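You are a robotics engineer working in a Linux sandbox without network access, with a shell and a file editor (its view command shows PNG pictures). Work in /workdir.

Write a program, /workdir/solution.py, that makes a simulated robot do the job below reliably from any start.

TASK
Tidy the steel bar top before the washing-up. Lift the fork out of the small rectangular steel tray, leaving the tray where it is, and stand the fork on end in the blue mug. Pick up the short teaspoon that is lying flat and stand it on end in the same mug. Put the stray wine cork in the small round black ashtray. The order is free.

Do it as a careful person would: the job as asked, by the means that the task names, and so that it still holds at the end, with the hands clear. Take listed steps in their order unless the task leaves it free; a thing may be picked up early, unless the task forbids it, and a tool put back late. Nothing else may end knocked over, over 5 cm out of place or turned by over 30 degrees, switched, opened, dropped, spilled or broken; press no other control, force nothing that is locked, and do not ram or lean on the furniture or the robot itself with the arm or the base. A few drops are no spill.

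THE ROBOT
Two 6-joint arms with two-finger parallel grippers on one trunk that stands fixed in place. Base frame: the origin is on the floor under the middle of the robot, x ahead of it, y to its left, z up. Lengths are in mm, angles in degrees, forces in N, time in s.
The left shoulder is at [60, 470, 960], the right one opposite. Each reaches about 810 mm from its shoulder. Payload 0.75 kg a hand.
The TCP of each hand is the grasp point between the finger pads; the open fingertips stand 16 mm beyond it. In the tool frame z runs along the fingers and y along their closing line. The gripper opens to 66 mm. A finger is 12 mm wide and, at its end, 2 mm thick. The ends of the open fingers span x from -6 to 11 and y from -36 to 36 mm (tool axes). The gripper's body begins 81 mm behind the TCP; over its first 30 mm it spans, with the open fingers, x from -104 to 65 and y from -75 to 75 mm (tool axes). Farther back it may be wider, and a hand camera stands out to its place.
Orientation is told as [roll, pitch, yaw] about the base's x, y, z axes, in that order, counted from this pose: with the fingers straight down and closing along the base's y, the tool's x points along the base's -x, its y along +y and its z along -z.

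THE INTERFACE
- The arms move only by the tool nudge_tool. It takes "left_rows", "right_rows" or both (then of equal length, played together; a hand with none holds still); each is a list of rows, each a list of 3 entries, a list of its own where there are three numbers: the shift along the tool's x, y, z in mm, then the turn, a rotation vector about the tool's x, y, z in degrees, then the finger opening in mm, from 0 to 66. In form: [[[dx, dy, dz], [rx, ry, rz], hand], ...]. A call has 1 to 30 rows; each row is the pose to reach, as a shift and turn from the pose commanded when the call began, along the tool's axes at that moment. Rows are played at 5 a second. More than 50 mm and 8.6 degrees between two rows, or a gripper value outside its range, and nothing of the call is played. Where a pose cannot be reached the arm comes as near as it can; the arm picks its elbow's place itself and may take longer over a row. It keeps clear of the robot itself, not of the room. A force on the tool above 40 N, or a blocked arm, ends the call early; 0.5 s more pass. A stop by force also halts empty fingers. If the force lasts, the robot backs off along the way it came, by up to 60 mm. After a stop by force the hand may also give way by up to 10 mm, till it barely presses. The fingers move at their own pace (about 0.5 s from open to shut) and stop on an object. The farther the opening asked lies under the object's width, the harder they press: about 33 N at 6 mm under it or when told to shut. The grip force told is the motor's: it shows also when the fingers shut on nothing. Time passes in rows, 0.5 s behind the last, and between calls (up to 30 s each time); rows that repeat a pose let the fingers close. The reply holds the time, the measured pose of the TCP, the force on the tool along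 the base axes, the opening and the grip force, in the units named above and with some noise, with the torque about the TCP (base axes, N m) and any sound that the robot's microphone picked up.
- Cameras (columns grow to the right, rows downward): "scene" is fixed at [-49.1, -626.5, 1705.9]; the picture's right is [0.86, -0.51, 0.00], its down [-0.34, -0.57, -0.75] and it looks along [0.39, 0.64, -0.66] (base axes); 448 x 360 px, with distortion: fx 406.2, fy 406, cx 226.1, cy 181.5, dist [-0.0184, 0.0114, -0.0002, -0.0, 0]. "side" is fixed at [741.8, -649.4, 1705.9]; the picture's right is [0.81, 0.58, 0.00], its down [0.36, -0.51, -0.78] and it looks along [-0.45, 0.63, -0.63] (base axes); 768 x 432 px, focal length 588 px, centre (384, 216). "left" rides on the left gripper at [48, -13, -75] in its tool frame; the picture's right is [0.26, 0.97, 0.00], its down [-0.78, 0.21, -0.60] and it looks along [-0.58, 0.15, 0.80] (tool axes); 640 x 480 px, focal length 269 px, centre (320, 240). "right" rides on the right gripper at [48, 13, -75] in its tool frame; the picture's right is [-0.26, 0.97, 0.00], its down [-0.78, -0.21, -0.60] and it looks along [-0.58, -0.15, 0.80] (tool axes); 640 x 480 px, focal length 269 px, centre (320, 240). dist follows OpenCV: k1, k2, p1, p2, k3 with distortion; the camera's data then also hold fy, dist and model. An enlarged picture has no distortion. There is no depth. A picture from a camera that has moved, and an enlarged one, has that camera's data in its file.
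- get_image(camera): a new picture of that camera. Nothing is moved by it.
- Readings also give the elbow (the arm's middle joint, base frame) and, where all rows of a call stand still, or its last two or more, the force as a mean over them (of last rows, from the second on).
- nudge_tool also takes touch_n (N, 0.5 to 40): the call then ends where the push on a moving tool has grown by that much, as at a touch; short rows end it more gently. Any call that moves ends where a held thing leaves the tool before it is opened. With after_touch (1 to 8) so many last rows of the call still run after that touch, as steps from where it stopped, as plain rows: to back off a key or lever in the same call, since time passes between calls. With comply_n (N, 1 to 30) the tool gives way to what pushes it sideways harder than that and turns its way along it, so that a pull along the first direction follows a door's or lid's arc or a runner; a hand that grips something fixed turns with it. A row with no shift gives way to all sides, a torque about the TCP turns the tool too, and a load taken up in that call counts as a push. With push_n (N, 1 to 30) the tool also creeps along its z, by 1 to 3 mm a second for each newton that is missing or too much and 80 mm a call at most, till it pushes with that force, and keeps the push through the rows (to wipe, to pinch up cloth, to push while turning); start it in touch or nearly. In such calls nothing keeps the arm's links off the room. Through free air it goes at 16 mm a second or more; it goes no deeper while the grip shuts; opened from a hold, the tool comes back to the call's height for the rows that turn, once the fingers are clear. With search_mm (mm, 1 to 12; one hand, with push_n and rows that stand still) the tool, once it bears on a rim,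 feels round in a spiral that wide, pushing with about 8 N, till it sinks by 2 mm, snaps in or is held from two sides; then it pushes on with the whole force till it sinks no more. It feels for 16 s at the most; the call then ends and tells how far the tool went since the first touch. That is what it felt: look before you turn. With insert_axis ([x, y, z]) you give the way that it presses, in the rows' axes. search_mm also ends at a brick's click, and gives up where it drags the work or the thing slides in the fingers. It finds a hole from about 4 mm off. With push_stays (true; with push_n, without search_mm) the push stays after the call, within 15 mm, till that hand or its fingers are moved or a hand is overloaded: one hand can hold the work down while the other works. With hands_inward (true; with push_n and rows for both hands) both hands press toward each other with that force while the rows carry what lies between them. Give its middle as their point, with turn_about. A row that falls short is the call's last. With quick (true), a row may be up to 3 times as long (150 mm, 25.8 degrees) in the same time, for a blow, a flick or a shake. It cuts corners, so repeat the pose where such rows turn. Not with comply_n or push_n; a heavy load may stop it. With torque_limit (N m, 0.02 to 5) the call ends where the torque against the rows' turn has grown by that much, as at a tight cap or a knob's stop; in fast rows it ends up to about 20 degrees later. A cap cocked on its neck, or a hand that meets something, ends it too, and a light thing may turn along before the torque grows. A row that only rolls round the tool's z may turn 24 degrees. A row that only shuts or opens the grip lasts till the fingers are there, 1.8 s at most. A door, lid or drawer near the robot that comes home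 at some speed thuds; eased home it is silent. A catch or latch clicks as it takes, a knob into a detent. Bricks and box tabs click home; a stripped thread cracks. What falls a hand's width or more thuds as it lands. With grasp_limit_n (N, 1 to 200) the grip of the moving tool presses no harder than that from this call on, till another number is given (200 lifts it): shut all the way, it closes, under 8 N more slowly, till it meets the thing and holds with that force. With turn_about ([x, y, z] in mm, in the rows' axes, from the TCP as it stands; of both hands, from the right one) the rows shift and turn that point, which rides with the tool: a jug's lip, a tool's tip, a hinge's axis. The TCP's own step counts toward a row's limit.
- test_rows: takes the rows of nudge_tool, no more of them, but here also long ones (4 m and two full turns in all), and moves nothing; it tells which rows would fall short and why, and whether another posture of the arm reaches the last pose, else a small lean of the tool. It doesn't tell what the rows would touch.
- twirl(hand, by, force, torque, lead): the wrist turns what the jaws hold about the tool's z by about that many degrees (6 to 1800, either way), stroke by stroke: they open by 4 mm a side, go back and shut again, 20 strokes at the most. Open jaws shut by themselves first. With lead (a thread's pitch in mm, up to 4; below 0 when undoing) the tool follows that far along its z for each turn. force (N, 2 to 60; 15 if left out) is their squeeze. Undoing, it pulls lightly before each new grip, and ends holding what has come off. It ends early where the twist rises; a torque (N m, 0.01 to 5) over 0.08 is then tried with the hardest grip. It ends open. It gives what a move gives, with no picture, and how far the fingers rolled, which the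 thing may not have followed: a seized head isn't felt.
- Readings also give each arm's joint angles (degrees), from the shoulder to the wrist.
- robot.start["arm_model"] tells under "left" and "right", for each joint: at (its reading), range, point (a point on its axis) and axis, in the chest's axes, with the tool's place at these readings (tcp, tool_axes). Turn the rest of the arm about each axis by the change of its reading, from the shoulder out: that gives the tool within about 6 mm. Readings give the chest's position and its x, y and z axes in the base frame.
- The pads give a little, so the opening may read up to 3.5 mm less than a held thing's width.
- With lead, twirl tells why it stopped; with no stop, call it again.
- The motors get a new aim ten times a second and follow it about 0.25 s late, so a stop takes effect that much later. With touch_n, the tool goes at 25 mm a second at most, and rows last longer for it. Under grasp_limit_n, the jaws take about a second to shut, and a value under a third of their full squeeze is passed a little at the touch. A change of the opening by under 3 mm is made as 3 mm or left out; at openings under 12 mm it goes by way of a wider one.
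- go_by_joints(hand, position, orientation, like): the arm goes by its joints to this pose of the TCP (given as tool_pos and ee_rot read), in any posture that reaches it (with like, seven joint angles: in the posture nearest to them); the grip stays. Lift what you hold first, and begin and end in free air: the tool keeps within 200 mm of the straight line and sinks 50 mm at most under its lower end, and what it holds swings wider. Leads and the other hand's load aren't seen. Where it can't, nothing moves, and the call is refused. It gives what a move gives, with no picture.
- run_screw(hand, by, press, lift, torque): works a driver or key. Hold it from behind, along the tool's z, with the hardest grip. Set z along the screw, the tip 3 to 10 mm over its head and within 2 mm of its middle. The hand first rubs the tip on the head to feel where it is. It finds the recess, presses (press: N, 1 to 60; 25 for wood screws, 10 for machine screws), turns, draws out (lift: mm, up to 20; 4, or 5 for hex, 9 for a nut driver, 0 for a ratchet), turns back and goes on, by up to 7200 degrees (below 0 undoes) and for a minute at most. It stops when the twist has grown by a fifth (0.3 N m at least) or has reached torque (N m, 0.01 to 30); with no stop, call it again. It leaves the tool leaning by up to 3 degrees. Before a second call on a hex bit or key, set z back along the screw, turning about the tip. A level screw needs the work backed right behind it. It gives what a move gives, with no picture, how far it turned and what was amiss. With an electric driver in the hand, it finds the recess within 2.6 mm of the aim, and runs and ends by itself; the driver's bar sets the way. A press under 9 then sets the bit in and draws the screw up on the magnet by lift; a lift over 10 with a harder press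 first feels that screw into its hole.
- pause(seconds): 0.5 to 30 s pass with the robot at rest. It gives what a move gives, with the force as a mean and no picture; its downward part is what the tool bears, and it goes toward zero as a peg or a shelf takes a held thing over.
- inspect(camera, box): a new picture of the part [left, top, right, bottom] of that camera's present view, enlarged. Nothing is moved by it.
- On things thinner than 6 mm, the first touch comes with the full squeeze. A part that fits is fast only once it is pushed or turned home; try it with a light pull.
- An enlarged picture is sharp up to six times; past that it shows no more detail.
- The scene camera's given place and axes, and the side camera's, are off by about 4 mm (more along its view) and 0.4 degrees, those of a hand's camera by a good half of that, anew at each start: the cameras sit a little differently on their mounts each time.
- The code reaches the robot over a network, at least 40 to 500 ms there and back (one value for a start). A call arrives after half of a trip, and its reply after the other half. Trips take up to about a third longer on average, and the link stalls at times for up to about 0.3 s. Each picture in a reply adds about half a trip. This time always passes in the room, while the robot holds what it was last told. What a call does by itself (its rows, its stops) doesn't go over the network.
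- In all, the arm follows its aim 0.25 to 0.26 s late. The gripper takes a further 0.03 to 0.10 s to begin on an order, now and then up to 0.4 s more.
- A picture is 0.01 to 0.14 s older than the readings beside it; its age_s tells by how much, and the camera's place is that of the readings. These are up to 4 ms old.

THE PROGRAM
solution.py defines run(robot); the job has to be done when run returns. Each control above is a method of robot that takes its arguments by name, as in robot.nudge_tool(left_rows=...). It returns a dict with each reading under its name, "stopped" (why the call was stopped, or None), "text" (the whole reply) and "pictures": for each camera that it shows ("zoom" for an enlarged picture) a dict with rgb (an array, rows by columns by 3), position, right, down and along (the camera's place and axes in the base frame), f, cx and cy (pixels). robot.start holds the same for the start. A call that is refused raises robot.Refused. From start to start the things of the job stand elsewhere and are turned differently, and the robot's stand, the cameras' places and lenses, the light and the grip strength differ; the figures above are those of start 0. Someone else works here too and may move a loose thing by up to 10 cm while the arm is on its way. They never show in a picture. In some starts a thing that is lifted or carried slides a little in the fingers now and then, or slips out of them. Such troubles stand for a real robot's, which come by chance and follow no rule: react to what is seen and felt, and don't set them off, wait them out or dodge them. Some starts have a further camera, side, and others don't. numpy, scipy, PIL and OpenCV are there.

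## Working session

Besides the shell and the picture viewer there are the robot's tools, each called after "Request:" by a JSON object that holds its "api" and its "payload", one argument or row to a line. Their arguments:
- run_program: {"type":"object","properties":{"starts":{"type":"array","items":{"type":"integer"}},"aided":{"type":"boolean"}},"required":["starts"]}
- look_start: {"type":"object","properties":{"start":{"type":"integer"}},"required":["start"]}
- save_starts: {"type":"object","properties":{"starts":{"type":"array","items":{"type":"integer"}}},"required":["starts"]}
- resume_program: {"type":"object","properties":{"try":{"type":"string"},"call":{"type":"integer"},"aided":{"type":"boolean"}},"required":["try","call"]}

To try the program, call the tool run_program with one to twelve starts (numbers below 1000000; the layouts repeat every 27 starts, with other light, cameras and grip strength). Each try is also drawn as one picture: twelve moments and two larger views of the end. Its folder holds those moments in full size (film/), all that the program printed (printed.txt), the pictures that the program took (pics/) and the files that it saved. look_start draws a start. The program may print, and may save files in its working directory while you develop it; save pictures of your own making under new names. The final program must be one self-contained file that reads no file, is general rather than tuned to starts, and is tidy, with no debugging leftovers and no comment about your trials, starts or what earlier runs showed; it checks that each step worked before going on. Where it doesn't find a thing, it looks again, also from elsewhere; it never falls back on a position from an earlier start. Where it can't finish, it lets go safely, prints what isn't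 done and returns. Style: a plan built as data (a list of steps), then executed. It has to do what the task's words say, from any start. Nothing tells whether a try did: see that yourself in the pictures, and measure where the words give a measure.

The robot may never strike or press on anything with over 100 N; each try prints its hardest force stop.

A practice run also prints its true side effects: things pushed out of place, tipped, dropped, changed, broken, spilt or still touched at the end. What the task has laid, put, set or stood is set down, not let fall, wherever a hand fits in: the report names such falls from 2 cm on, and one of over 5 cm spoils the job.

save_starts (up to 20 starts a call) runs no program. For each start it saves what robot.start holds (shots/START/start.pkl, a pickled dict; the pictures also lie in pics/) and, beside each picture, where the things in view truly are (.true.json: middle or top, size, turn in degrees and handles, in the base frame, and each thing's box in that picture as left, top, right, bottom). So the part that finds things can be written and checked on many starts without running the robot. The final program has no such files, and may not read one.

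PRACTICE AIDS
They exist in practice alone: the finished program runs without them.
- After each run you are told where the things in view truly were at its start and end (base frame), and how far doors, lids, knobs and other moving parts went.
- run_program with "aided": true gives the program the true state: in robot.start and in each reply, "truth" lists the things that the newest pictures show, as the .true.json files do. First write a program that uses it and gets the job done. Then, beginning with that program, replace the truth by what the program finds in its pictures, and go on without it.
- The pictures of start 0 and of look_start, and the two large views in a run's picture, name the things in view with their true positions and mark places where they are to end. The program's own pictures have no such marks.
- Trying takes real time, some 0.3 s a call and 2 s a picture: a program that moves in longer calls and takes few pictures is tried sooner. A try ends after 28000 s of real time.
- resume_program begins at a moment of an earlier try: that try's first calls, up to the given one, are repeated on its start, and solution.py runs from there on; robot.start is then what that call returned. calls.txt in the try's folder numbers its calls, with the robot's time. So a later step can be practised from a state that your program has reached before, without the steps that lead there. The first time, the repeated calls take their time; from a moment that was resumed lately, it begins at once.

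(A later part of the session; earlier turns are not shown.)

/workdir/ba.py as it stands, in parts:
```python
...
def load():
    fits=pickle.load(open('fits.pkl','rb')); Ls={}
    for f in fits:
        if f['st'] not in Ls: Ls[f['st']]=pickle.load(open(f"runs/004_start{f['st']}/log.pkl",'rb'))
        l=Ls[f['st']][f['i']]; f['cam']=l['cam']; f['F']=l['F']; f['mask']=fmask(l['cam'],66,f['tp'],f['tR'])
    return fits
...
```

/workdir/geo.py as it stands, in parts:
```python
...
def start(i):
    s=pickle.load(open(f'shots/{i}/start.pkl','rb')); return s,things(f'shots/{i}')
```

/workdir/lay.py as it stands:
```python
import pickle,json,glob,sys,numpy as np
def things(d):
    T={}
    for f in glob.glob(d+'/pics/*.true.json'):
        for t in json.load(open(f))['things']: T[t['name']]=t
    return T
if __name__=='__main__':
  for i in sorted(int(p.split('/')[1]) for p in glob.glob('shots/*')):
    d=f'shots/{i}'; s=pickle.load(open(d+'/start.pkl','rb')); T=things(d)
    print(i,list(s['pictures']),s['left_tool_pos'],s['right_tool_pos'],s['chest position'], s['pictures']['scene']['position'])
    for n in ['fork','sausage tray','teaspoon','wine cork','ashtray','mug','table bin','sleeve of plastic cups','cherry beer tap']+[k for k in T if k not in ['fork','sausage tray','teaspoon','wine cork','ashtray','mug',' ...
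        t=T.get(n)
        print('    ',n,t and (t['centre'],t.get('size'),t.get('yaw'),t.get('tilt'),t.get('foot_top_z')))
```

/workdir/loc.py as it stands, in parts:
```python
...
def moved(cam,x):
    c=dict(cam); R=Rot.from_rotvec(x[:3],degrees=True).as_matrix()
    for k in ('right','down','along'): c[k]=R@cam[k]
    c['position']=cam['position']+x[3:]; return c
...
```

```bash
mkdir -p /workdir/src; cd /workdir; cat > src/a_head.py <<'E'
"""Tidy the bar top: the cork into the ashtray, the teaspoon and the fork on end into the mug.

All places are in the bar's frame: mm, with the base frame's axes and heights. Where the bar
stands, and how each arm differs from its readings, is measured from the ribs in the steel top.
Poses are 4 x 4 matrices, and most functions take whole stacks of them.
"""
from dataclasses import dataclass, field
from itertools import product

import cv2
import numpy as np
from scipy.ndimage import gaussian_filter1d
from scipy.optimize import least_squares
from scipy.spatial.transform import Rotation

HANDS = ("left", "right")
X, Y, Z = range(3)


class Setback(Exception):
    """A step did not work out and may be tried again."""


# ---------------------------------------------------------------------------- poses

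def shift(x=0.0, y=0.0, z=0.0):
    x, y, z = np.broadcast_arrays(x, y, z)
    pose = np.tile(np.eye(4), x.shape + (1, 1))
    pose[..., :3, 3] = np.stack([x, y, z], -1)
    return pose


def turn(axis, degrees):
    angle = np.radians(degrees)
    i, j = (axis + 1) % 3, (axis + 2) % 3
    pose = np.tile(np.eye(4), np.shape(angle) + (1, 1))
    pose[..., i, i] = pose[..., j, j] = np.cos(angle)
    pose[..., j, i] = np.sin(angle)
    pose[..., i, j] = -np.sin(angle)
    return pose


def twist(vector):
    """The pose that turns by a rotation vector (first three, degrees) and shifts by the rest."""
    vector = np.asarray(vector, float)
    pose = shift(*np.moveaxis(vector[..., 3:], -1, 0))
    pose[..., :3, :3] = Rotation.from_rotvec(vector[..., :3], degrees=True).as_matrix()
    return pose


def untwist(pose):
    return np.concatenate([Rotation.from_matrix(pose[..., :3, :3]).as_rotvec(degrees=True),
                           pose[..., :3, 3]], -1)


def transform(pose, points):
    return points @ np.swapaxes(pose[..., :3, :3], -1, -2) + pose[..., None, :3, 3]


def carry(pose, balls):
    """Moves balls (x, y, z, radius) by a pose."""
    centres = transform(pose, balls[:, :3])
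    return np.concatenate([centres, np.broadcast_to(balls[:, 3:], centres.shape[:-1] + (1,))], -1)


def heading(pose):
    return np.degrees(np.arctan2(pose[..., 1, 0], pose[..., 0, 0]))


def grid(*values):
    """Every combination of the values, as one array for each argument."""
    return np.array(list(product(*values)), float).T


inverse = np.linalg.inv
norm = np.linalg.norm

E
cat > src/b_bar.py <<'E'

# ---------------------------------------------------------------------------- the bar

TOP = 920.0
STEEL = ((-140, 285), (-130, 800))      # x and y range of the flat top beside the sink
# Each fan of ribs: its centre, the radius where the ribs begin, and their outer ends.
RIB_FANS = (
    ((-128.1, 708.4), 100, (
        (-65.6, 187.5), (-19.7, 182.1), (32.0, 182.5), (81.5, 185.5), (82.1, 266.0),
        (77.9, 332.9), (80.4, 395.0), (77.6, 451.3), (85.5, 529.1), (81.6, 596.3),
        (71.4, 664.7), (79.7, 730.6), (79.2, 805.1), (72.8, 906.5), (37.7, 942.1))),
    ((63.2, -145.1), 82, (
        (251.6, -84.2), (253.3, -34.4), (251.9, 21.1), (251.8, 76.8), (244.9, 129.7),
        (204.9, 136.2), (162.2, 147.9), (112.3, 141.0), (62.6, 130.6), (12.5, 130.2),
        (-88.1, 125.1), (-135.5, 118.4), (-134.4, 57.4), (-136.5, 5.5), (-134.0, -46.6),
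        (-137.4, -115.2))),
)
BAR_EDGES = (((-168, -500), (-168, 1000)), ((286, -500), (286, 250)), ((-100, -134), (200, -134)))
# What is built onto the bar, as rods (end, end, radius): beer tower, sink tap and beer taps.
FITTINGS = [((155, 455, 1196), (155, 1100, 1196), 50), ((155, 670, TOP), (155, 670, 1196), 50),
            ((267, -364, TOP), (267, -364, 1020), 60), ((267, -364, 1050), (120, -345, 1040), 35)]
for tap in (455, 565, 765):
    FITTINGS += [((50, tap, 1196), (225, tap, 1196), 27), ((50, tap, 1196), (50, tap, 1310), 18),
                 ((46, tap, 1196), (42, tap, 1110), 10)]
BACK_ZONES = ((300, -2000, 1110), (165, 440, 1170))    # kept out of: beyond this x and y, under this z


# ---------------------------------------------------------------------------- the things

@dataclass
class Vessel:
    """A round open thing."""
    radius: float
    height: float
    wall: float
    floor: float

    def distance(self, points):
        off_axis = np.hypot(points[..., 0], points[..., 1])
        wall = box_distance(abs(off_axis - self.radius + self.wall / 2) - self.wall / 2,
                            points[..., 2] - self.height)
        return np.minimum(wall, box_distance(off_axis - self.radius, points[..., 2] - self.floor))


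@dataclass
class Tray:
    length: float
    width: float
    height: float
    floor: float

    def inset(self, points):
        return np.minimum(self.length / 2 - abs(points[..., 0]), self.width / 2 - abs(points[..., 1]))

    def distance(self, points):
        return box_distance(abs(self.inset(points) - 1) - 1, points[..., 2] - self.height)


@dataclass
class Piece:
    """A long thing as it lies: at each place along x, its half width and its middle's height."""
    along: tuple
    half_width: tuple
    height: tuple

    def section(self, x):
        return np.interp(x, self.along, self.half_width), np.interp(x, self.along, self.height)

    def balls(self):
        x = np.linspace(self.along[0] + 4, self.along[-1] - 4, round(np.ptp(self.along) / 12))
        half_width, height = self.section(x)
        side = np.maximum(half_width - 3, 0)
        return np.array([(*p, 3.0) for s in (-1, 1) for p in zip(x, s * side, height)])

    def distance(self, points):
        half_width, height = self.section(points[..., 0])
        return box_distance(abs(points[..., 0]) - self.along[-1], abs(points[..., 1]) - half_width,
                            points[..., 2] - height - np.minimum(half_width, height))


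def box_distance(*excess):
    """The signed distance from a box, given how far a point lies beyond its faces along each axis."""
    return np.sqrt(sum(np.maximum(e, 0) ** 2 for e in excess)) + np.minimum(np.maximum.reduce(excess), 0)


def rod_distance(points, start, end, radius):
    axis = np.subtract(end, start, dtype=np.float32)
    offset = points - np.float32(start)
    offset -= np.clip(offset @ axis / (axis @ axis), 0, 1)[..., None] * axis
    return np.sqrt(np.einsum("...i,...i", offset, offset)) - radius


SHAPES = {
    "bin": Vessel(86, 170, 86, 170),
    "cups": Vessel(34, 200, 34, 200),
    "mug": Vessel(39, 95, 4, 6),
    "ashtray": Vessel(39, 28, 6, 4),
    "tray": Tray(200, 150, 25, 4),
    "cork": Piece((-22, 22), (11, 11), (11, 11)),
    "teaspoon": Piece((-70, -67, -55, -20, 15, 25, 29, 36, 45, 55, 64, 70),
                      (1.5, 4.2, 4.7, 3.8, 2.2, 2.2, 6, 11, 13, 12, 8, 1.5),
                      (2, 2, 3.5, 7, 11, 12, 12, 11, 10, 10, 10, 10)),
    "fork": Piece((-97.5, -94, -80, -27, 10, 19, 30, 42, 53, 75, 97.5),
                  (2, 5, 5.5, 4, 2.5, 2.8, 8, 11.5, 12, 11.5, 10.5),
                  (2, 2, 3, 7, 11, 11, 7, 3, 2, 8, 20)),
}
MUG_HANDLE = (((45, 0, 75), (68, 0, 72), 9), ((68, 0, 72), (66, 0, 30), 9))


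def room_distance(points, things):
    """The distance of points from everything but the bar's top."""
    gaps = [rod_distance(points, *rod) for rod in FITTINGS]
    gaps += [box_distance(x - points[..., 0], y - points[..., 1], points[..., 2] - z)
             for x, y, z in BACK_ZONES]
    for name, pose in things.items():
        local = transform(inverse(pose).astype(np.float32), points)
        gaps.append(SHAPES[name].distance(local))
        if name == "mug":
            gaps += [rod_distance(local, *rod) for rod in MUG_HANDLE]
    return np.minimum.reduce(gaps)

E
cat > src/c_kin.py <<'E'

# ---------------------------------------------------------------------------- the arms

SHOULDERS = {"left": np.array([60.0, 470.0, 960.0]), "right": np.array([60.0, -470.0, 960.0])}
UPPER_ARM, UPPER_ARM_BEND, FOREARM, HAND = 305.85, 11.23, 300.0, 199.75
JOINT_MIN = np.array([-120, -60, 24, -169, -99, -169])
JOINT_MAX = np.array([120, 64, 165, 169, 120, 169])
JOINT_WEIGHT = np.array([1.5, 1.5, 1.0, 0.5, 0.6, 0.3])    # how much a degree of each joint counts
# A joint rests SAG beyond its command, less PLAY in the direction that it last moved.
SAG = np.array([0.0, 1.27, 0.31, 0.0, 0.11, 0.0])
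PLAY = np.array([0.13, 0.98, 0.41, 0.13, 0.26, 0.18])
OPEN = 66.0
FINGERTIP, FINGERTIP_HALF = 16.0, 6.0
# A finger's sections along the tool: z, from x, to x, thickness.
FINGER = ((16, -6, 6, 2), (3, -10, 8, 7), (-10, -14, 10, 12), (-25, -19, 12, 19),
          (-45, -26, 15, 32), (-62, -30, 19, 38))
PALM = [(x, y, -101, 22) for x in (-22, 0) for y in (-56, -19, 19, 56)] + [
    (-82, 0, -110, 30), (-50, 0, -110, 22), (0, 0, -140, 32), (0, 0, -170, 34), (0, 0, -200, 36)]
BODY_MARGIN = 7.0


def hand_camera(hand):
    """The pose of a hand's camera in the tool frame; its axes are right, down and along."""
    side = 1 if hand == "right" else -1
    return shift(48, 13 * side, -75) @ turn(Z, 90 + 15.15 * side) @ turn(X, -36.6)


def finger_corners(gap, side):
    return np.array([(x, side * (gap / 2 + y), z) for z, x0, x1, thick in FINGER
                     for x in (x0, x1) for y in (0, thick)])


def links(shoulder, joints):
    """The poses of the forearm (at the elbow) and of the tool."""
    waist, lift, bend, roll, pitch, spin = np.moveaxis(joints, -1, 0)
    elbow = (shift(*shoulder) @ turn(Z, waist) @ turn(Y, lift + UPPER_ARM_BEND) @ shift(z=UPPER_ARM)
             @ turn(Y, bend - UPPER_ARM_BEND))
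    return elbow, elbow @ shift(z=FOREARM) @ turn(Z, roll) @ turn(Y, pitch) @ turn(Z, spin) @ shift(z=HAND)


def solve(shoulder, tool, flip):
    """The joints for tool poses, the wrist bent one way or the other (flip: 1, -1); NaN if none."""
    x, y, z = np.moveaxis(tool[..., :3, 3] - HAND * tool[..., :3, 2] - shoulder, -1, 0)
    cosine = (x * x + y * y + z * z - UPPER_ARM ** 2 - FOREARM ** 2) / (2 * UPPER_ARM * FOREARM)
    bend = np.arccos(np.clip(cosine, -1, 1))
    lift = np.arctan2(np.hypot(x, y), z) - np.arctan2(FOREARM * np.sin(bend),
                                                      UPPER_ARM + FOREARM * np.cos(bend))
    waist = np.arctan2(y, x)
    wrist = turn(Y, -np.degrees(lift + bend)) @ turn(Z, -np.degrees(waist)) @ tool
    joints = np.degrees(np.stack([
        waist, lift, bend, np.arctan2(flip * wrist[..., 1, 2], flip * wrist[..., 0, 2]),
        flip * np.arccos(np.clip(wrist[..., 2, 2], -1, 1)),
        np.arctan2(flip * wrist[..., 2, 1], -flip * wrist[..., 2, 0])], -1))
    joints += [0, -UPPER_ARM_BEND, UPPER_ARM_BEND, 0, 0, 0]
    joints[((joints < JOINT_MIN) | (joints > JOINT_MAX)).any(-1)] = np.nan
    return joints


def arm_balls(hand, shoulder, joints, gap):
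    """Balls that cover the fingers, then the rest of the arm."""
    elbow, tool = links(shoulder, joints)
    fingers = np.vstack([finger_corners(gap, side) for side in (-1, 1)])
    camera = hand_camera(hand)[:3, 3]
    palm = np.array(PALM + [(*camera, 17), (28, camera[1], -90, 14)], float)
    forearm = np.array([(0, 0, z, 36 if z > 150 else 42 - z / 10) for z in range(0, 300, 40)], float)
    body = np.concatenate([carry(tool, palm), carry(elbow, forearm)], -2) + [0, 0, 0, BODY_MARGIN]
    return carry(tool, np.c_[fingers, np.zeros(len(fingers))]), body


def travel(start, end):
    return norm((end - start) * JOINT_WEIGHT, axis=-1)

E
cat > src/f_plan.py <<'E'

# ---------------------------------------------------------------------------- planning

DOWN = turn(Y, 180)        # the tool with its fingers straight down
TIGHT, ROOMY = 4.0, 20.0   # clearance that is needed, and that is wanted
HOVER = 55.0


@dataclass
class Space:
    """What one arm has to keep clear of, with the finger opening and the load that it has."""
    hand: str
    shoulder: np.ndarray
    things: dict
    other_arm: np.ndarray
    gap: float = OPEN
    load: np.ndarray = None

    def clearance(self, joints, on_top=False):
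        """The least distance from anything; on_top lets fingers and load touch what they rest on."""
        fingers, body = arm_balls(self.hand, self.shoulder, joints, self.gap)
        parts = [body, fingers]
        if self.load is not None:
            parts.append(carry(links(self.shoulder, joints)[1], self.load))
        balls = np.concatenate(parts, -2).astype(np.float32)
        gaps = room_distance(balls[..., :3], self.things) - balls[..., 3]
        raised = body if on_top else balls
        outer = np.concatenate([body, balls[..., body.shape[-2]::6, :]], -2)
        apart = norm(outer[..., None, :3] - self.other_arm[:, :3], axis=-1) - self.other_arm[:, 3]
        return np.minimum.reduce([gaps.min(-1), (raised[..., 2] - raised[..., 3]).min(-1) - TOP,
                                  (apart.min(-1) - outer[..., 3]).min(-1) - ROOMY])

    def strokes(self, tools, on_top=True):
        """Joints and cost for short strokes, each a series of tool poses, in both wrist postures."""
        joints = np.concatenate([solve(self.shoulder, tools, flip) for flip in (1, -1)])
        step = np.nan_to_num(abs(np.diff(joints, axis=1)), nan=999).max((1, 2), initial=0)
        usable = np.flatnonzero((step < 25) & ~np.isnan(joints).any((1, 2)))
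        joints = joints[usable]
        clearance = self.clearance(joints, on_top).min(1)
        cost = (np.maximum(ROOMY - clearance, 0) ** 2 / 8
                + np.maximum(40 - joints[..., 2].min(1), 0) ** 2 / 12
                + np.maximum(18 - abs(joints[..., 4]).min(1), 0) ** 2 / 8)
        clear = clearance > TIGHT
        return usable[clear] % len(tools), joints[clear], cost[clear]


def stroke(tool, way, count=3):
    """The poses from one end of a straight way up to the tool pose at its other end."""
    steps = np.linspace(1, 0, count)[:, None] * way[..., None, :]
    return shift(*np.moveaxis(steps, -1, 0)) @ tool[..., None, :, :]


def grasps(name):
    """Ways to pinch a lying piece: tool poses in its frame, fingertips on the top, and their cost."""
    piece = SHAPES[name]
    if name == "cork":
        x, tilt, lean, spin = grid([0], range(-45, 46, 15), range(-20, 21, 10), (0, 180))
        cost = (tilt / 12) ** 2 + (lean / 5) ** 2
    else:
        x, tilt, lean, spin = grid(GRIP_PLACES[name], range(-32, 33, 8), (-8, 0, 8), (0, 180))
        cost = (tilt / 12) ** 2 + (lean / 3) ** 2 + abs(x - GRIP_PLACES[name][0]) / 2
    half_width, height = piece.section(x)
    tool = shift(x, 0, height) @ turn(X, lean) @ turn(Y, -tilt) @ turn(Z, spin) @ DOWN
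    lowest = (FINGERTIP_HALF * abs(tool[:, 2, 0]) + (half_width + 4) * abs(tool[:, 2, 1]))
    depth = (height - lowest) / -tool[:, 2, 2]
    return tool @ shift(z=depth - FINGERTIP), cost


GRIP_PLACES = {"teaspoon": (-42, -34, -50), "fork": (-35, -20, -50)}


def standing_poses(name, mug):
    """Poses of a utensil standing head down on the mug's floor, and their cost."""
    piece = SHAPES[name]
    spin, lean = grid(range(0, 360, 10), (-10, 0, 8, 16, 22))
    foot = shift(-piece.along[-1], 0, -piece.height[-1])
    middle = np.interp(piece.along[-1] - 90, piece.along, piece.height) - piece.height[-1]
    back = 45 * np.tan(np.radians(lean)) - middle / 2
    pose = (shift(*mug[:2, 3], TOP + SHAPES["mug"].floor) @ turn(Z, spin) @ shift(-back, 0, 0)
            @ turn(Y, lean) @ turn(Z, 180) @ turn(Y, 90) @ foot)
    return pose, ((lean - 10) / 5) ** 2


def lying_poses(name, ashtray):
    """Poses of the cork lying in the ashtray, and their cost."""
    spin, roll = grid(range(0, 360, 15), range(-20, 21, 10))
    height = SHAPES[name].height[0]
    pose = (shift(*ashtray[:2, 3], TOP + SHAPES["ashtray"].floor + height) @ turn(Z, spin)
            @ turn(X, roll) @ shift(z=-height))
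    return pose, (roll / 8) ** 2

E
cat > p1.py <<'E'
exec(''.join(open(f'src/{n}.py').read() for n in ('a_head','b_bar','c_kin','f_plan')))
import pickle,time,sys
from lay import things
NM={'table bin':'bin','sleeve of plastic cups':'cups','mug':'mug','ashtray':'ashtray','sausage tray':'tray','wine cork':'cork','teaspoon':'teaspoon','fork':'fork'}
def truth_pose(t,F):
    c=np.array(t['centre'])-F; p=shift(c[0],c[1],t['foot_top_z'][0])@turn(Z,t['yaw'])
    return p@shift(-18) if t['name']=='mug' else p
def layout(i):
    T=things(f'shots/{i}'); F=np.array(T['fork']['centre'])*[1,1,0]
    th={NM[k]:truth_pose(t,F) for k,t in T.items() if k in NM}
    th.setdefault('bin',shift(195,335,920)); th.setdefault('tray',shift(0,0,920)@turn(Z,145)); return F,th
if __name__=='__main__':
  s=pickle.load(open('shots/0/start.pkl','rb')); c=s['pictures']['right']
  q=np.array(s['right_joint angles'])[[0,1,3,4,5,6]]; print((links(SHOULDERS['right'],q)[1]@hand_camera('right')).round(3),c['right'],c['down'],c['along'],c['position'])
  far=np.array([[0,0,9999.,1]])
  for i in range(27):
    F,th=layout(i); line=f'{i:2d}'
    for name,goal in (('cork','ashtray'),('teaspoon','mug'),('fork','mug')):
        pose=th.pop(name); G,gc=grasps(name); best=(999,); ng=0
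        P,pc=(lying_poses if name=='cork' else standing_poses)(name,th[goal])
        for hand in HANDS:
            sp=Space(hand,SHOULDERS[hand]-F,th,far,gap=40 if name=='cork' else 30)
            tools=pose@G; ii,J,c=sp.strokes(stroke(tools,-HOVER*tools[:,:3,2])); c=c+gc[ii]; ng+=len(ii)
            sp.gap=30 if name=='cork' else 20
            for k in np.argsort(c):
                if c[k]>best[0]: break
                T=P@G[ii[k]]; i2,J2,c2=sp.strokes(stroke(T,np.array([0,0,45. if name=='cork' else 105]))) if name!='cork' else Space(hand,sp.shoulder,th,far,gap=30).strokes(stroke(shift(z=5)@T,np.array([0,0,45.])))
                if len(i2)==0: continue
                tot=c[k]+c2+pc[i2]+travel(J[k,0],J2[:,0])/10; m=tot.argmin()
                if tot[m]<best[0]: best=(tot[m],hand[0],round(float(np.degrees(np.arcsin(G[ii[k],0,2])))),round(float(np.degrees(np.arcsin(G[ii[k],1,2])))),round(float(np.degrees(np.arcsin(-T[i2[m],2,2])))),round(float(c[k])),round(float(c2[m])))
        line+=f' | {name[:4]} n={ng:3d} {best[0]:4.0f} {str(best[1:]):28s}'
    print(line)
E
time python3 p1.py
```

```text
[[ 2.620000e-01  7.780000e-01  5.710000e-01  2.527490e+02]
 [ 9.650000e-01 -2.090000e-01 -1.570000e-01 -4.571790e+02]
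 [-3.000000e-03  5.930000e-01 -8.060000e-01  1.233991e+03]
 [ 0.000000e+00  0.000000e+00  0.000000e+00  1.000000e+00]] [ 0.2569  0.9664 -0.0041] [ 0.7799 -0.2048  0.5916] [ 0.5709 -0.1552 -0.8062] [ 252.8 -457.4 1234.5]
 0 | cork n=120   31 ('l', 0, -10, 90, 4, 20)     | teas n=192   20 ('r', 0, -8, 8, 10, 5)       | fork n=180    6 ('r', 0, 0, 8, 0, 0)        
 1 | cork n= 34   30 ('l', -15, -10, 75, 6, 20)   | teas n=182    8 ('l', 16, 0, 24, 2, 0)       | fork n= 88   43 ('r', -8, -8, -18, 12, 8)   
 2 | cork n=102   28 ('l', 0, 10, 90, 4, 20)      | teas n=195    7 ('r', 8, 0, 16, 1, 0)        | fork n=182    6 ('r', 0, 0, 8, 0, 0)        
 3 | cork n= 96   31 ('l', 0, -10, 90, 4, 20)     | teas n=158   33 ('l', -8, 8, 8, 12, 14)      | fork n=144    6 ('r', 0, 0, 8, 0, 0)        
 4 | cork n= 21   56 ('l', -30, -17, 60, 22, 24)  | teas n=245    8 ('l', 8, 0, 16, 0, 0)        | fork n=182    6 ('r', 0, 0, 8, 0, 0)        
 5 | cork n= 25   35 ('l', -15, -10, 75, 7, 20)   | teas n=264   14 ('r', 0, 0, 8, 2, 4)         | fork n=182    7 ('r', 0, 0, 8, 0, 0)        
 6 | cork n= 96   31 ('l', -15, -10, 75, 6, 20)   | teas n=170   25 ('r', -8, 8, 0, 12, 7)       | fork n=160    6 ('r', 8, 0, 16, 0, 0)       
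 7 | cork n= 22   39 ('l', 15, 10, 75, 9, 23)     | teas n=184    7 ('l', 8, 0, 16, 0, 0)        | fork n=126   16 ('r', -8, 0, 0, 0, 9)       
 8 | cork n= 51   28 ('l', -15, 10, 75, 6, 20)    | teas n=206   14 ('l', 0, 0, 0, 4, 0)         | fork n=160   25 ('r', 0, 0, -10, 0, 1)      
 9 | cork n= 68   31 ('l', -15, 10, 75, 6, 20)    | teas n=206   10 ('r', 8, 0, 16, 0, 1)        | fork n=160   10 ('r', 0, 0, 8, 0, 3)        
10 | cork n= 90   27 ('l', 0, -10, 90, 4, 20)     | teas n=112   46 ('r', -16, -8, -8, 15, 26)   | fork n=144    6 ('r', 0, 0, 8, 0, 0)        
11 | cork n= 37   35 ('l', 15, 10, 75, 6, 23)     | teas n=110   15 ('r', 8, -8, 16, 10, 0)      | fork n=182    6 ('r', 8, 0, 16, 0, 0)       
12 | cork n=101   35 ('l', 15, -10, 75, 6, 23)    | teas n=134   25 ('r', -8, -8, 0, 12, 8)      | fork n=182    6 ('r', 8, 0, 16, 0, 0)       
13 | cork n= 41   32 ('l', 0, -10, 90, 4, 20)     | teas n=171   27 ('r', -8, 8, 8, 8, 14)       | fork n=182    6 ('r', 0, 0, 8, 0, 0)        
14 | cork n= 66   28 ('l', 0, 10, 90, 4, 20)      | teas n= 94   25 ('r', -8, -8, 0, 12, 8)      | fork n=160    6 ('r', 0, 0, 8, 0, 0)        
15 | cork n= 44   29 ('l', 0, 10, 90, 4, 20)      | teas n=263    7 ('r', 8, 0, 16, 0, 0)        | fork n=182    6 ('r', 0, 0, 8, 0, 0)        
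16 | cork n= 86   28 ('l', 0, -10, 90, 4, 20)     | teas n=172   18 ('r', 8, -8, 16, 12, 1)      | fork n=182   13 ('r', 8, 0, 8, 0, 2)        
17 | cork n= 41   31 ('l', -15, 10, 75, 8, 20)    | teas n=132   19 ('r', 0, 8, 8, 8, 5)         | fork n=182    6 ('r', 8, 0, 16, 0, 0)       
18 | cork n= 58   30 ('l', 0, 10, 90, 4, 20)      | teas n=174    5 ('r', 8, 0, 16, 1, 0)        | fork n=160    6 ('r', 8, 0, 16, 0, 0)       
19 | cork n= 57   30 ('l', 15, 10, 75, 6, 20)     | teas n=222    7 ('l', 8, 0, 16, 0, 0)        | fork n=126   16 ('r', -8, 0, 0, 0, 9)       
20 | cork n= 86   32 ('l', 15, 10, 75, 6, 20)     | teas n=260   15 ('r', 0, 0, 8, 5, 4)         | fork n=182   10 ('r', 8, 0, 8, 0, 0)        
21 | cork n= 28   32 ('l', -15, 10, 75, 6, 23)    | teas n=325    7 ('r', 8, 0, 16, 0, 0)        | fork n=180    6 ('r', 0, 0, 8, 0, 0)        
22 | cork n= 70   34 ('l', 15, -10, 75, 6, 23)    | teas n=130   17 ('r', 0, -8, 8, 8, 5)        | fork n=182    6 ('r', 8, 0, 16, 0, 0)       
23 | cork n= 21   32 ('l', 15, -10, 75, 6, 23)    | teas n=118   48 ('r', -16, -8, -8, 17, 26)   | fork n=144    6 ('r', 0, 0, 8, 0, 0)        
24 | cork n= 64   33 ('l', 15, 10, 75, 6, 20)     | teas n= 88   50 ('l', -16, 8, -8, 18, 26)    | fork n=126   16 ('r', -8, 0, 0, 0, 9)       
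25 | cork n= 17   36 ('l', -15, 0, 75, 2, 32)     | teas n=166   24 ('r', -8, 0, 8, 4, 14)       | fork n=154    6 ('r', 0, 0, 8, 0, 0)        
26 | cork n= 43   33 ('l', 15, 10, 75, 6, 20)     | teas n=171   37 ('l', -8, 0, 8, 6, 22)       | fork n=160   15 ('r', 0, 0, 0, 0, 2)        
real	0m54.718s
user	0m54.424s
sys	0m0.332s
```

```bash
cd /workdir && ls -la . src && cat src/a_head.py src/b_bar.py
```

```text
.:
total 3128
drwxr-xr-x  8 agent agent    4096 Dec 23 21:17 .
drwxr-xr-x 22 root  root     4096 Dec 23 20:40 ..
-rw-r--r--  1 agent agent    4433 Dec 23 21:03 ba.py
-rw-r--r--  1 agent agent    2374 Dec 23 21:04 ba2.pkl
-rw-r--r--  1 agent agent    1909 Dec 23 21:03 ba2.py
-rw-r--r--  1 agent agent    1690 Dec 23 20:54 exp1.py
-rw-r--r--  1 agent agent    1382 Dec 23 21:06 exp2.py
-rw-r--r--  1 agent agent    1086 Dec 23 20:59 fing.py
-rw-r--r--  1 agent agent   47911 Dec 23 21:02 fits.pkl
-rw-r--r--  1 agent agent     817 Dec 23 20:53 geo.py
-rw-r--r--  1 agent agent    1822 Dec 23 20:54 kin.py
-rw-r--r--  1 agent agent     935 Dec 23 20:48 lay.py
-rw-r--r--  1 agent agent    4831 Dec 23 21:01 loc.py
-rw-r--r--  1 agent agent 3024128 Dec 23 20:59 map1.npy
-rw-r--r--  1 agent agent    1849 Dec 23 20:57 map1.py
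-rw-r--r--  1 agent agent    1861 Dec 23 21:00 map2.py
-rw-r--r--  1 agent agent     486 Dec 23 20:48 mont.py
-rw-r--r--  1 agent agent    2292 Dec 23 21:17 p1.py
drwxr-xr-x  2 agent agent    4096 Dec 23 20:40 pics
drwxr-xr-x  8 agent agent    4096 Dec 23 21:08 runs
drwxr-xr-x 29 agent agent    4096 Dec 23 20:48 shots
-rw-r--r--  1 agent agent    3204 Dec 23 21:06 solution.py
drwxr-xr-x  2 agent agent    4096 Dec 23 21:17 src
drwxr-xr-x  3 agent agent    4096 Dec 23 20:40 start0
-rw-r--r--  1 agent agent     962 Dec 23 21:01 t1.py
-rw-r--r--  1 agent agent     538 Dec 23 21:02 t2.py
-rw-r--r--  1 agent agent    1602 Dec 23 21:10 t3.py
-rw-r--r--  1 agent agent    1089 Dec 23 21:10 t4.py
-rw-r--r--  1 agent agent    1155 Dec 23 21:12 t5.py
-rw-r--r--  1 agent agent     728 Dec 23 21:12 t6.py
drwxr-xr-x  2 agent agent    4096 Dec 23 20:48 v

src:
total 32
drwxr-xr-x 2 agent agent 4096 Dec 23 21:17 .
drwxr-xr-x 8 agent agent 4096 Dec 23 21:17 ..
-rw-r--r-- 1 agent agent 2401 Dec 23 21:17 a_head.py
-rw-r--r-- 1 agent agent 5194 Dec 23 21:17 b_bar.py
-rw-r--r-- 1 agent agent 3689 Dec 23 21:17 c_kin.py
-rw-r--r-- 1 agent agent 4329 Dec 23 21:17 f_plan.py
"""Tidy the bar top: the cork into the ashtray, the teaspoon and the fork on end into the mug.

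All places are in the bar's frame: mm, with the base frame's axes and heights. Where the bar
stands, and how each arm differs from its readings, is measured from the ribs in the steel top.
Poses are 4 x 4 matrices, and most functions take whole stacks of them.
"""
from dataclasses import dataclass, field
from itertools import product

import cv2
import numpy as np
from scipy.ndimage import gaussian_filter1d
from scipy.optimize import least_squares
from scipy.spatial.transform import Rotation

HANDS = ("left", "right")
X, Y, Z = range(3)


class Setback(Exception):
    """A step did not work out and may be tried again."""


# ---------------------------------------------------------------------------- poses

def shift(x=0.0, y=0.0, z=0.0):
    x, y, z = np.broadcast_arrays(x, y, z)
    pose = np.tile(np.eye(4), x.shape + (1, 1))
    pose[..., :3, 3] = np.stack([x, y, z], -1)
    return pose


def turn(axis, degrees):
    angle = np.radians(degrees)
    i, j = (axis + 1) % 3, (axis + 2) % 3
    pose = np.tile(np.eye(4), np.shape(angle) + (1, 1))
    pose[..., i, i] = pose[..., j, j] = np.cos(angle)
    pose[..., j, i] = np.sin(angle)
    pose[..., i, j] = -np.sin(angle)
    return pose


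def twist(vector):
    """The pose that turns by a rotation vector (first three, degrees) and shifts by the rest."""
    vector = np.asarray(vector, float)
    pose = shift(*np.moveaxis(vector[..., 3:], -1, 0))
    pose[..., :3, :3] = Rotation.from_rotvec(vector[..., :3], degrees=True).as_matrix()
    return pose


def untwist(pose):
    return np.concatenate([Rotation.from_matrix(pose[..., :3, :3]).as_rotvec(degrees=True),
                           pose[..., :3, 3]], -1)


def transform(pose, points):
    return points @ np.swapaxes(pose[..., :3, :3], -1, -2) + pose[..., None, :3, 3]


def carry(pose, balls):
    """Moves balls (x, y, z, radius) by a pose."""
    centres = transform(pose, balls[:, :3])
    return np.concatenate([centres, np.broadcast_to(balls[:, 3:], centres.shape[:-1] + (1,))], -1)


def heading(pose):
    return np.degrees(np.arctan2(pose[..., 1, 0], pose[..., 0, 0]))


def grid(*values):
    """Every combination of the values, as one array for each argument."""
    return np.array(list(product(*values)), float).T


inverse = np.linalg.inv
norm = np.linalg.norm


# ---------------------------------------------------------------------------- the bar

TOP = 920.0
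STEEL = ((-140, 285), (-130, 800))      # x and y range of the flat top beside the sink
# Each fan of ribs: its centre, the radius where the ribs begin, and their outer ends.
RIB_FANS = (
    ((-128.1, 708.4), 100, (
        (-65.6, 187.5), (-19.7, 182.1), (32.0, 182.5), (81.5, 185.5), (82.1, 266.0),
        (77.9, 332.9), (80.4, 395.0), (77.6, 451.3), (85.5, 529.1), (81.6, 596.3),
        (71.4, 664.7), (79.7, 730.6), (79.2, 805.1), (72.8, 906.5), (37.7, 942.1))),
    ((63.2, -145.1), 82, (
        (251.6, -84.2), (253.3, -34.4), (251.9, 21.1), (251.8, 76.8), (244.9, 129.7),
        (204.9, 136.2), (162.2, 147.9), (112.3, 141.0), (62.6, 130.6), (12.5, 130.2),
        (-88.1, 125.1), (-135.5, 118.4), (-134.4, 57.4), (-136.5, 5.5), (-134.0, -46.6),
        (-137.4, -115.2))),
)
BAR_EDGES = (((-168, -500), (-168, 1000)), ((286, -500), (286, 250)), ((-100, -134), (200, -134)))
# What is built onto the bar, as rods (end, end, radius): beer tower, sink tap and beer taps.
FITTINGS = [((155, 455, 1196), (155, 1100, 1196), 50), ((155, 670, TOP), (155, 670, 1196), 50),
            ((267, -364, TOP), (267, -364, 1020), 60), ((267, -364, 1050), (120, -345, 1040), 35)]
for tap in (455, 565, 765):
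    FITTINGS += [((50, tap, 1196), (225, tap, 1196), 27), ((50, tap, 1196), (50, tap, 1310), 18),
                 ((46, tap, 1196), (42, tap, 1110), 10)]
BACK_ZONES = ((300, -2000, 1110), (165, 440, 1170))    # kept out of: beyond this x and y, under this z


# ---------------------------------------------------------------------------- the things

@dataclass
class Vessel:
    """A round open thing."""
    radius: float
    height: float
    wall: float
    floor: float

    def distance(self, points):
        off_axis = np.hypot(points[..., 0], points[..., 1])
        wall = box_distance(abs(off_axis - self.radius + self.wall / 2) - self.wall / 2,
                            points[..., 2] - self.height)
        return np.minimum(wall, box_distance(off_axis - self.radius, points[..., 2] - self.floor))


@dataclass
class Tray:
    length: float
    width: float
    height: float
    floor: float

    def inset(self, points):
        return np.minimum(self.length / 2 - abs(points[..., 0]), self.width / 2 - abs(points[..., 1]))

    def distance(self, points):
        return box_distance(abs(self.inset(points) - 1) - 1, points[..., 2] - self.height)


@dataclass
class Piece:
    """A long thing as it lies: at each place along x, its half width and its middle's height."""
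    along: tuple
    half_width: tuple
    height: tuple

    def section(self, x):
        return np.interp(x, self.along, self.half_width), np.interp(x, self.along, self.height)

    def balls(self):
        x = np.linspace(self.along[0] + 4, self.along[-1] - 4, round(np.ptp(self.along) / 12))
        half_width, height = self.section(x)
        side = np.maximum(half_width - 3, 0)
        return np.array([(*p, 3.0) for s in (-1, 1) for p in zip(x, s * side, height)])

    def distance(self, points):
        half_width, height = self.section(points[..., 0])
        return box_distance(abs(points[..., 0]) - self.along[-1], abs(points[..., 1]) - half_width,
                            points[..., 2] - height - np.minimum(half_width, height))


def box_distance(*excess):
    """The signed distance from a box, given how far a point lies beyond its faces along each axis."""
    return np.sqrt(sum(np.maximum(e, 0) ** 2 for e in excess)) + np.minimum(np.maximum.reduce(excess), 0)


def rod_distance(points, start, end, radius):
    axis = np.subtract(end, start, dtype=np.float32)
    offset = points - np.float32(start)
    offset -= np.clip(offset @ axis / (axis @ axis), 0, 1)[..., None] * axis
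    return np.sqrt(np.einsum("...i,...i", offset, offset)) - radius


SHAPES = {
    "bin": Vessel(86, 170, 86, 170),
    "cups": Vessel(34, 200, 34, 200),
    "mug": Vessel(39, 95, 4, 6),
    "ashtray": Vessel(39, 28, 6, 4),
    "tray": Tray(200, 150, 25, 4),
    "cork": Piece((-22, 22), (11, 11), (11, 11)),
    "teaspoon": Piece((-70, -67, -55, -20, 15, 25, 29, 36, 45, 55, 64, 70),
                      (1.5, 4.2, 4.7, 3.8, 2.2, 2.2, 6, 11, 13, 12, 8, 1.5),
                      (2, 2, 3.5, 7, 11, 12, 12, 11, 10, 10, 10, 10)),
    "fork": Piece((-97.5, -94, -80, -27, 10, 19, 30, 42, 53, 75, 97.5),
                  (2, 5, 5.5, 4, 2.5, 2.8, 8, 11.5, 12, 11.5, 10.5),
                  (2, 2, 3, 7, 11, 11, 7, 3, 2, 8, 20)),
}
MUG_HANDLE = (((45, 0, 75), (68, 0, 72), 9), ((68, 0, 72), (66, 0, 30), 9))


def room_distance(points, things):
    """The distance of points from everything but the bar's top."""
    gaps = [rod_distance(points, *rod) for rod in FITTINGS]
    gaps += [box_distance(x - points[..., 0], y - points[..., 1], points[..., 2] - z)
             for x, y, z in BACK_ZONES]
    for name, pose in things.items():
        local = transform(inverse(pose).astype(np.float32), points)
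        gaps.append(SHAPES[name].distance(local))
        if name == "mug":
            gaps += [rod_distance(local, *rod) for rod in MUG_HANDLE]
    return np.minimum.reduce(gaps)
```

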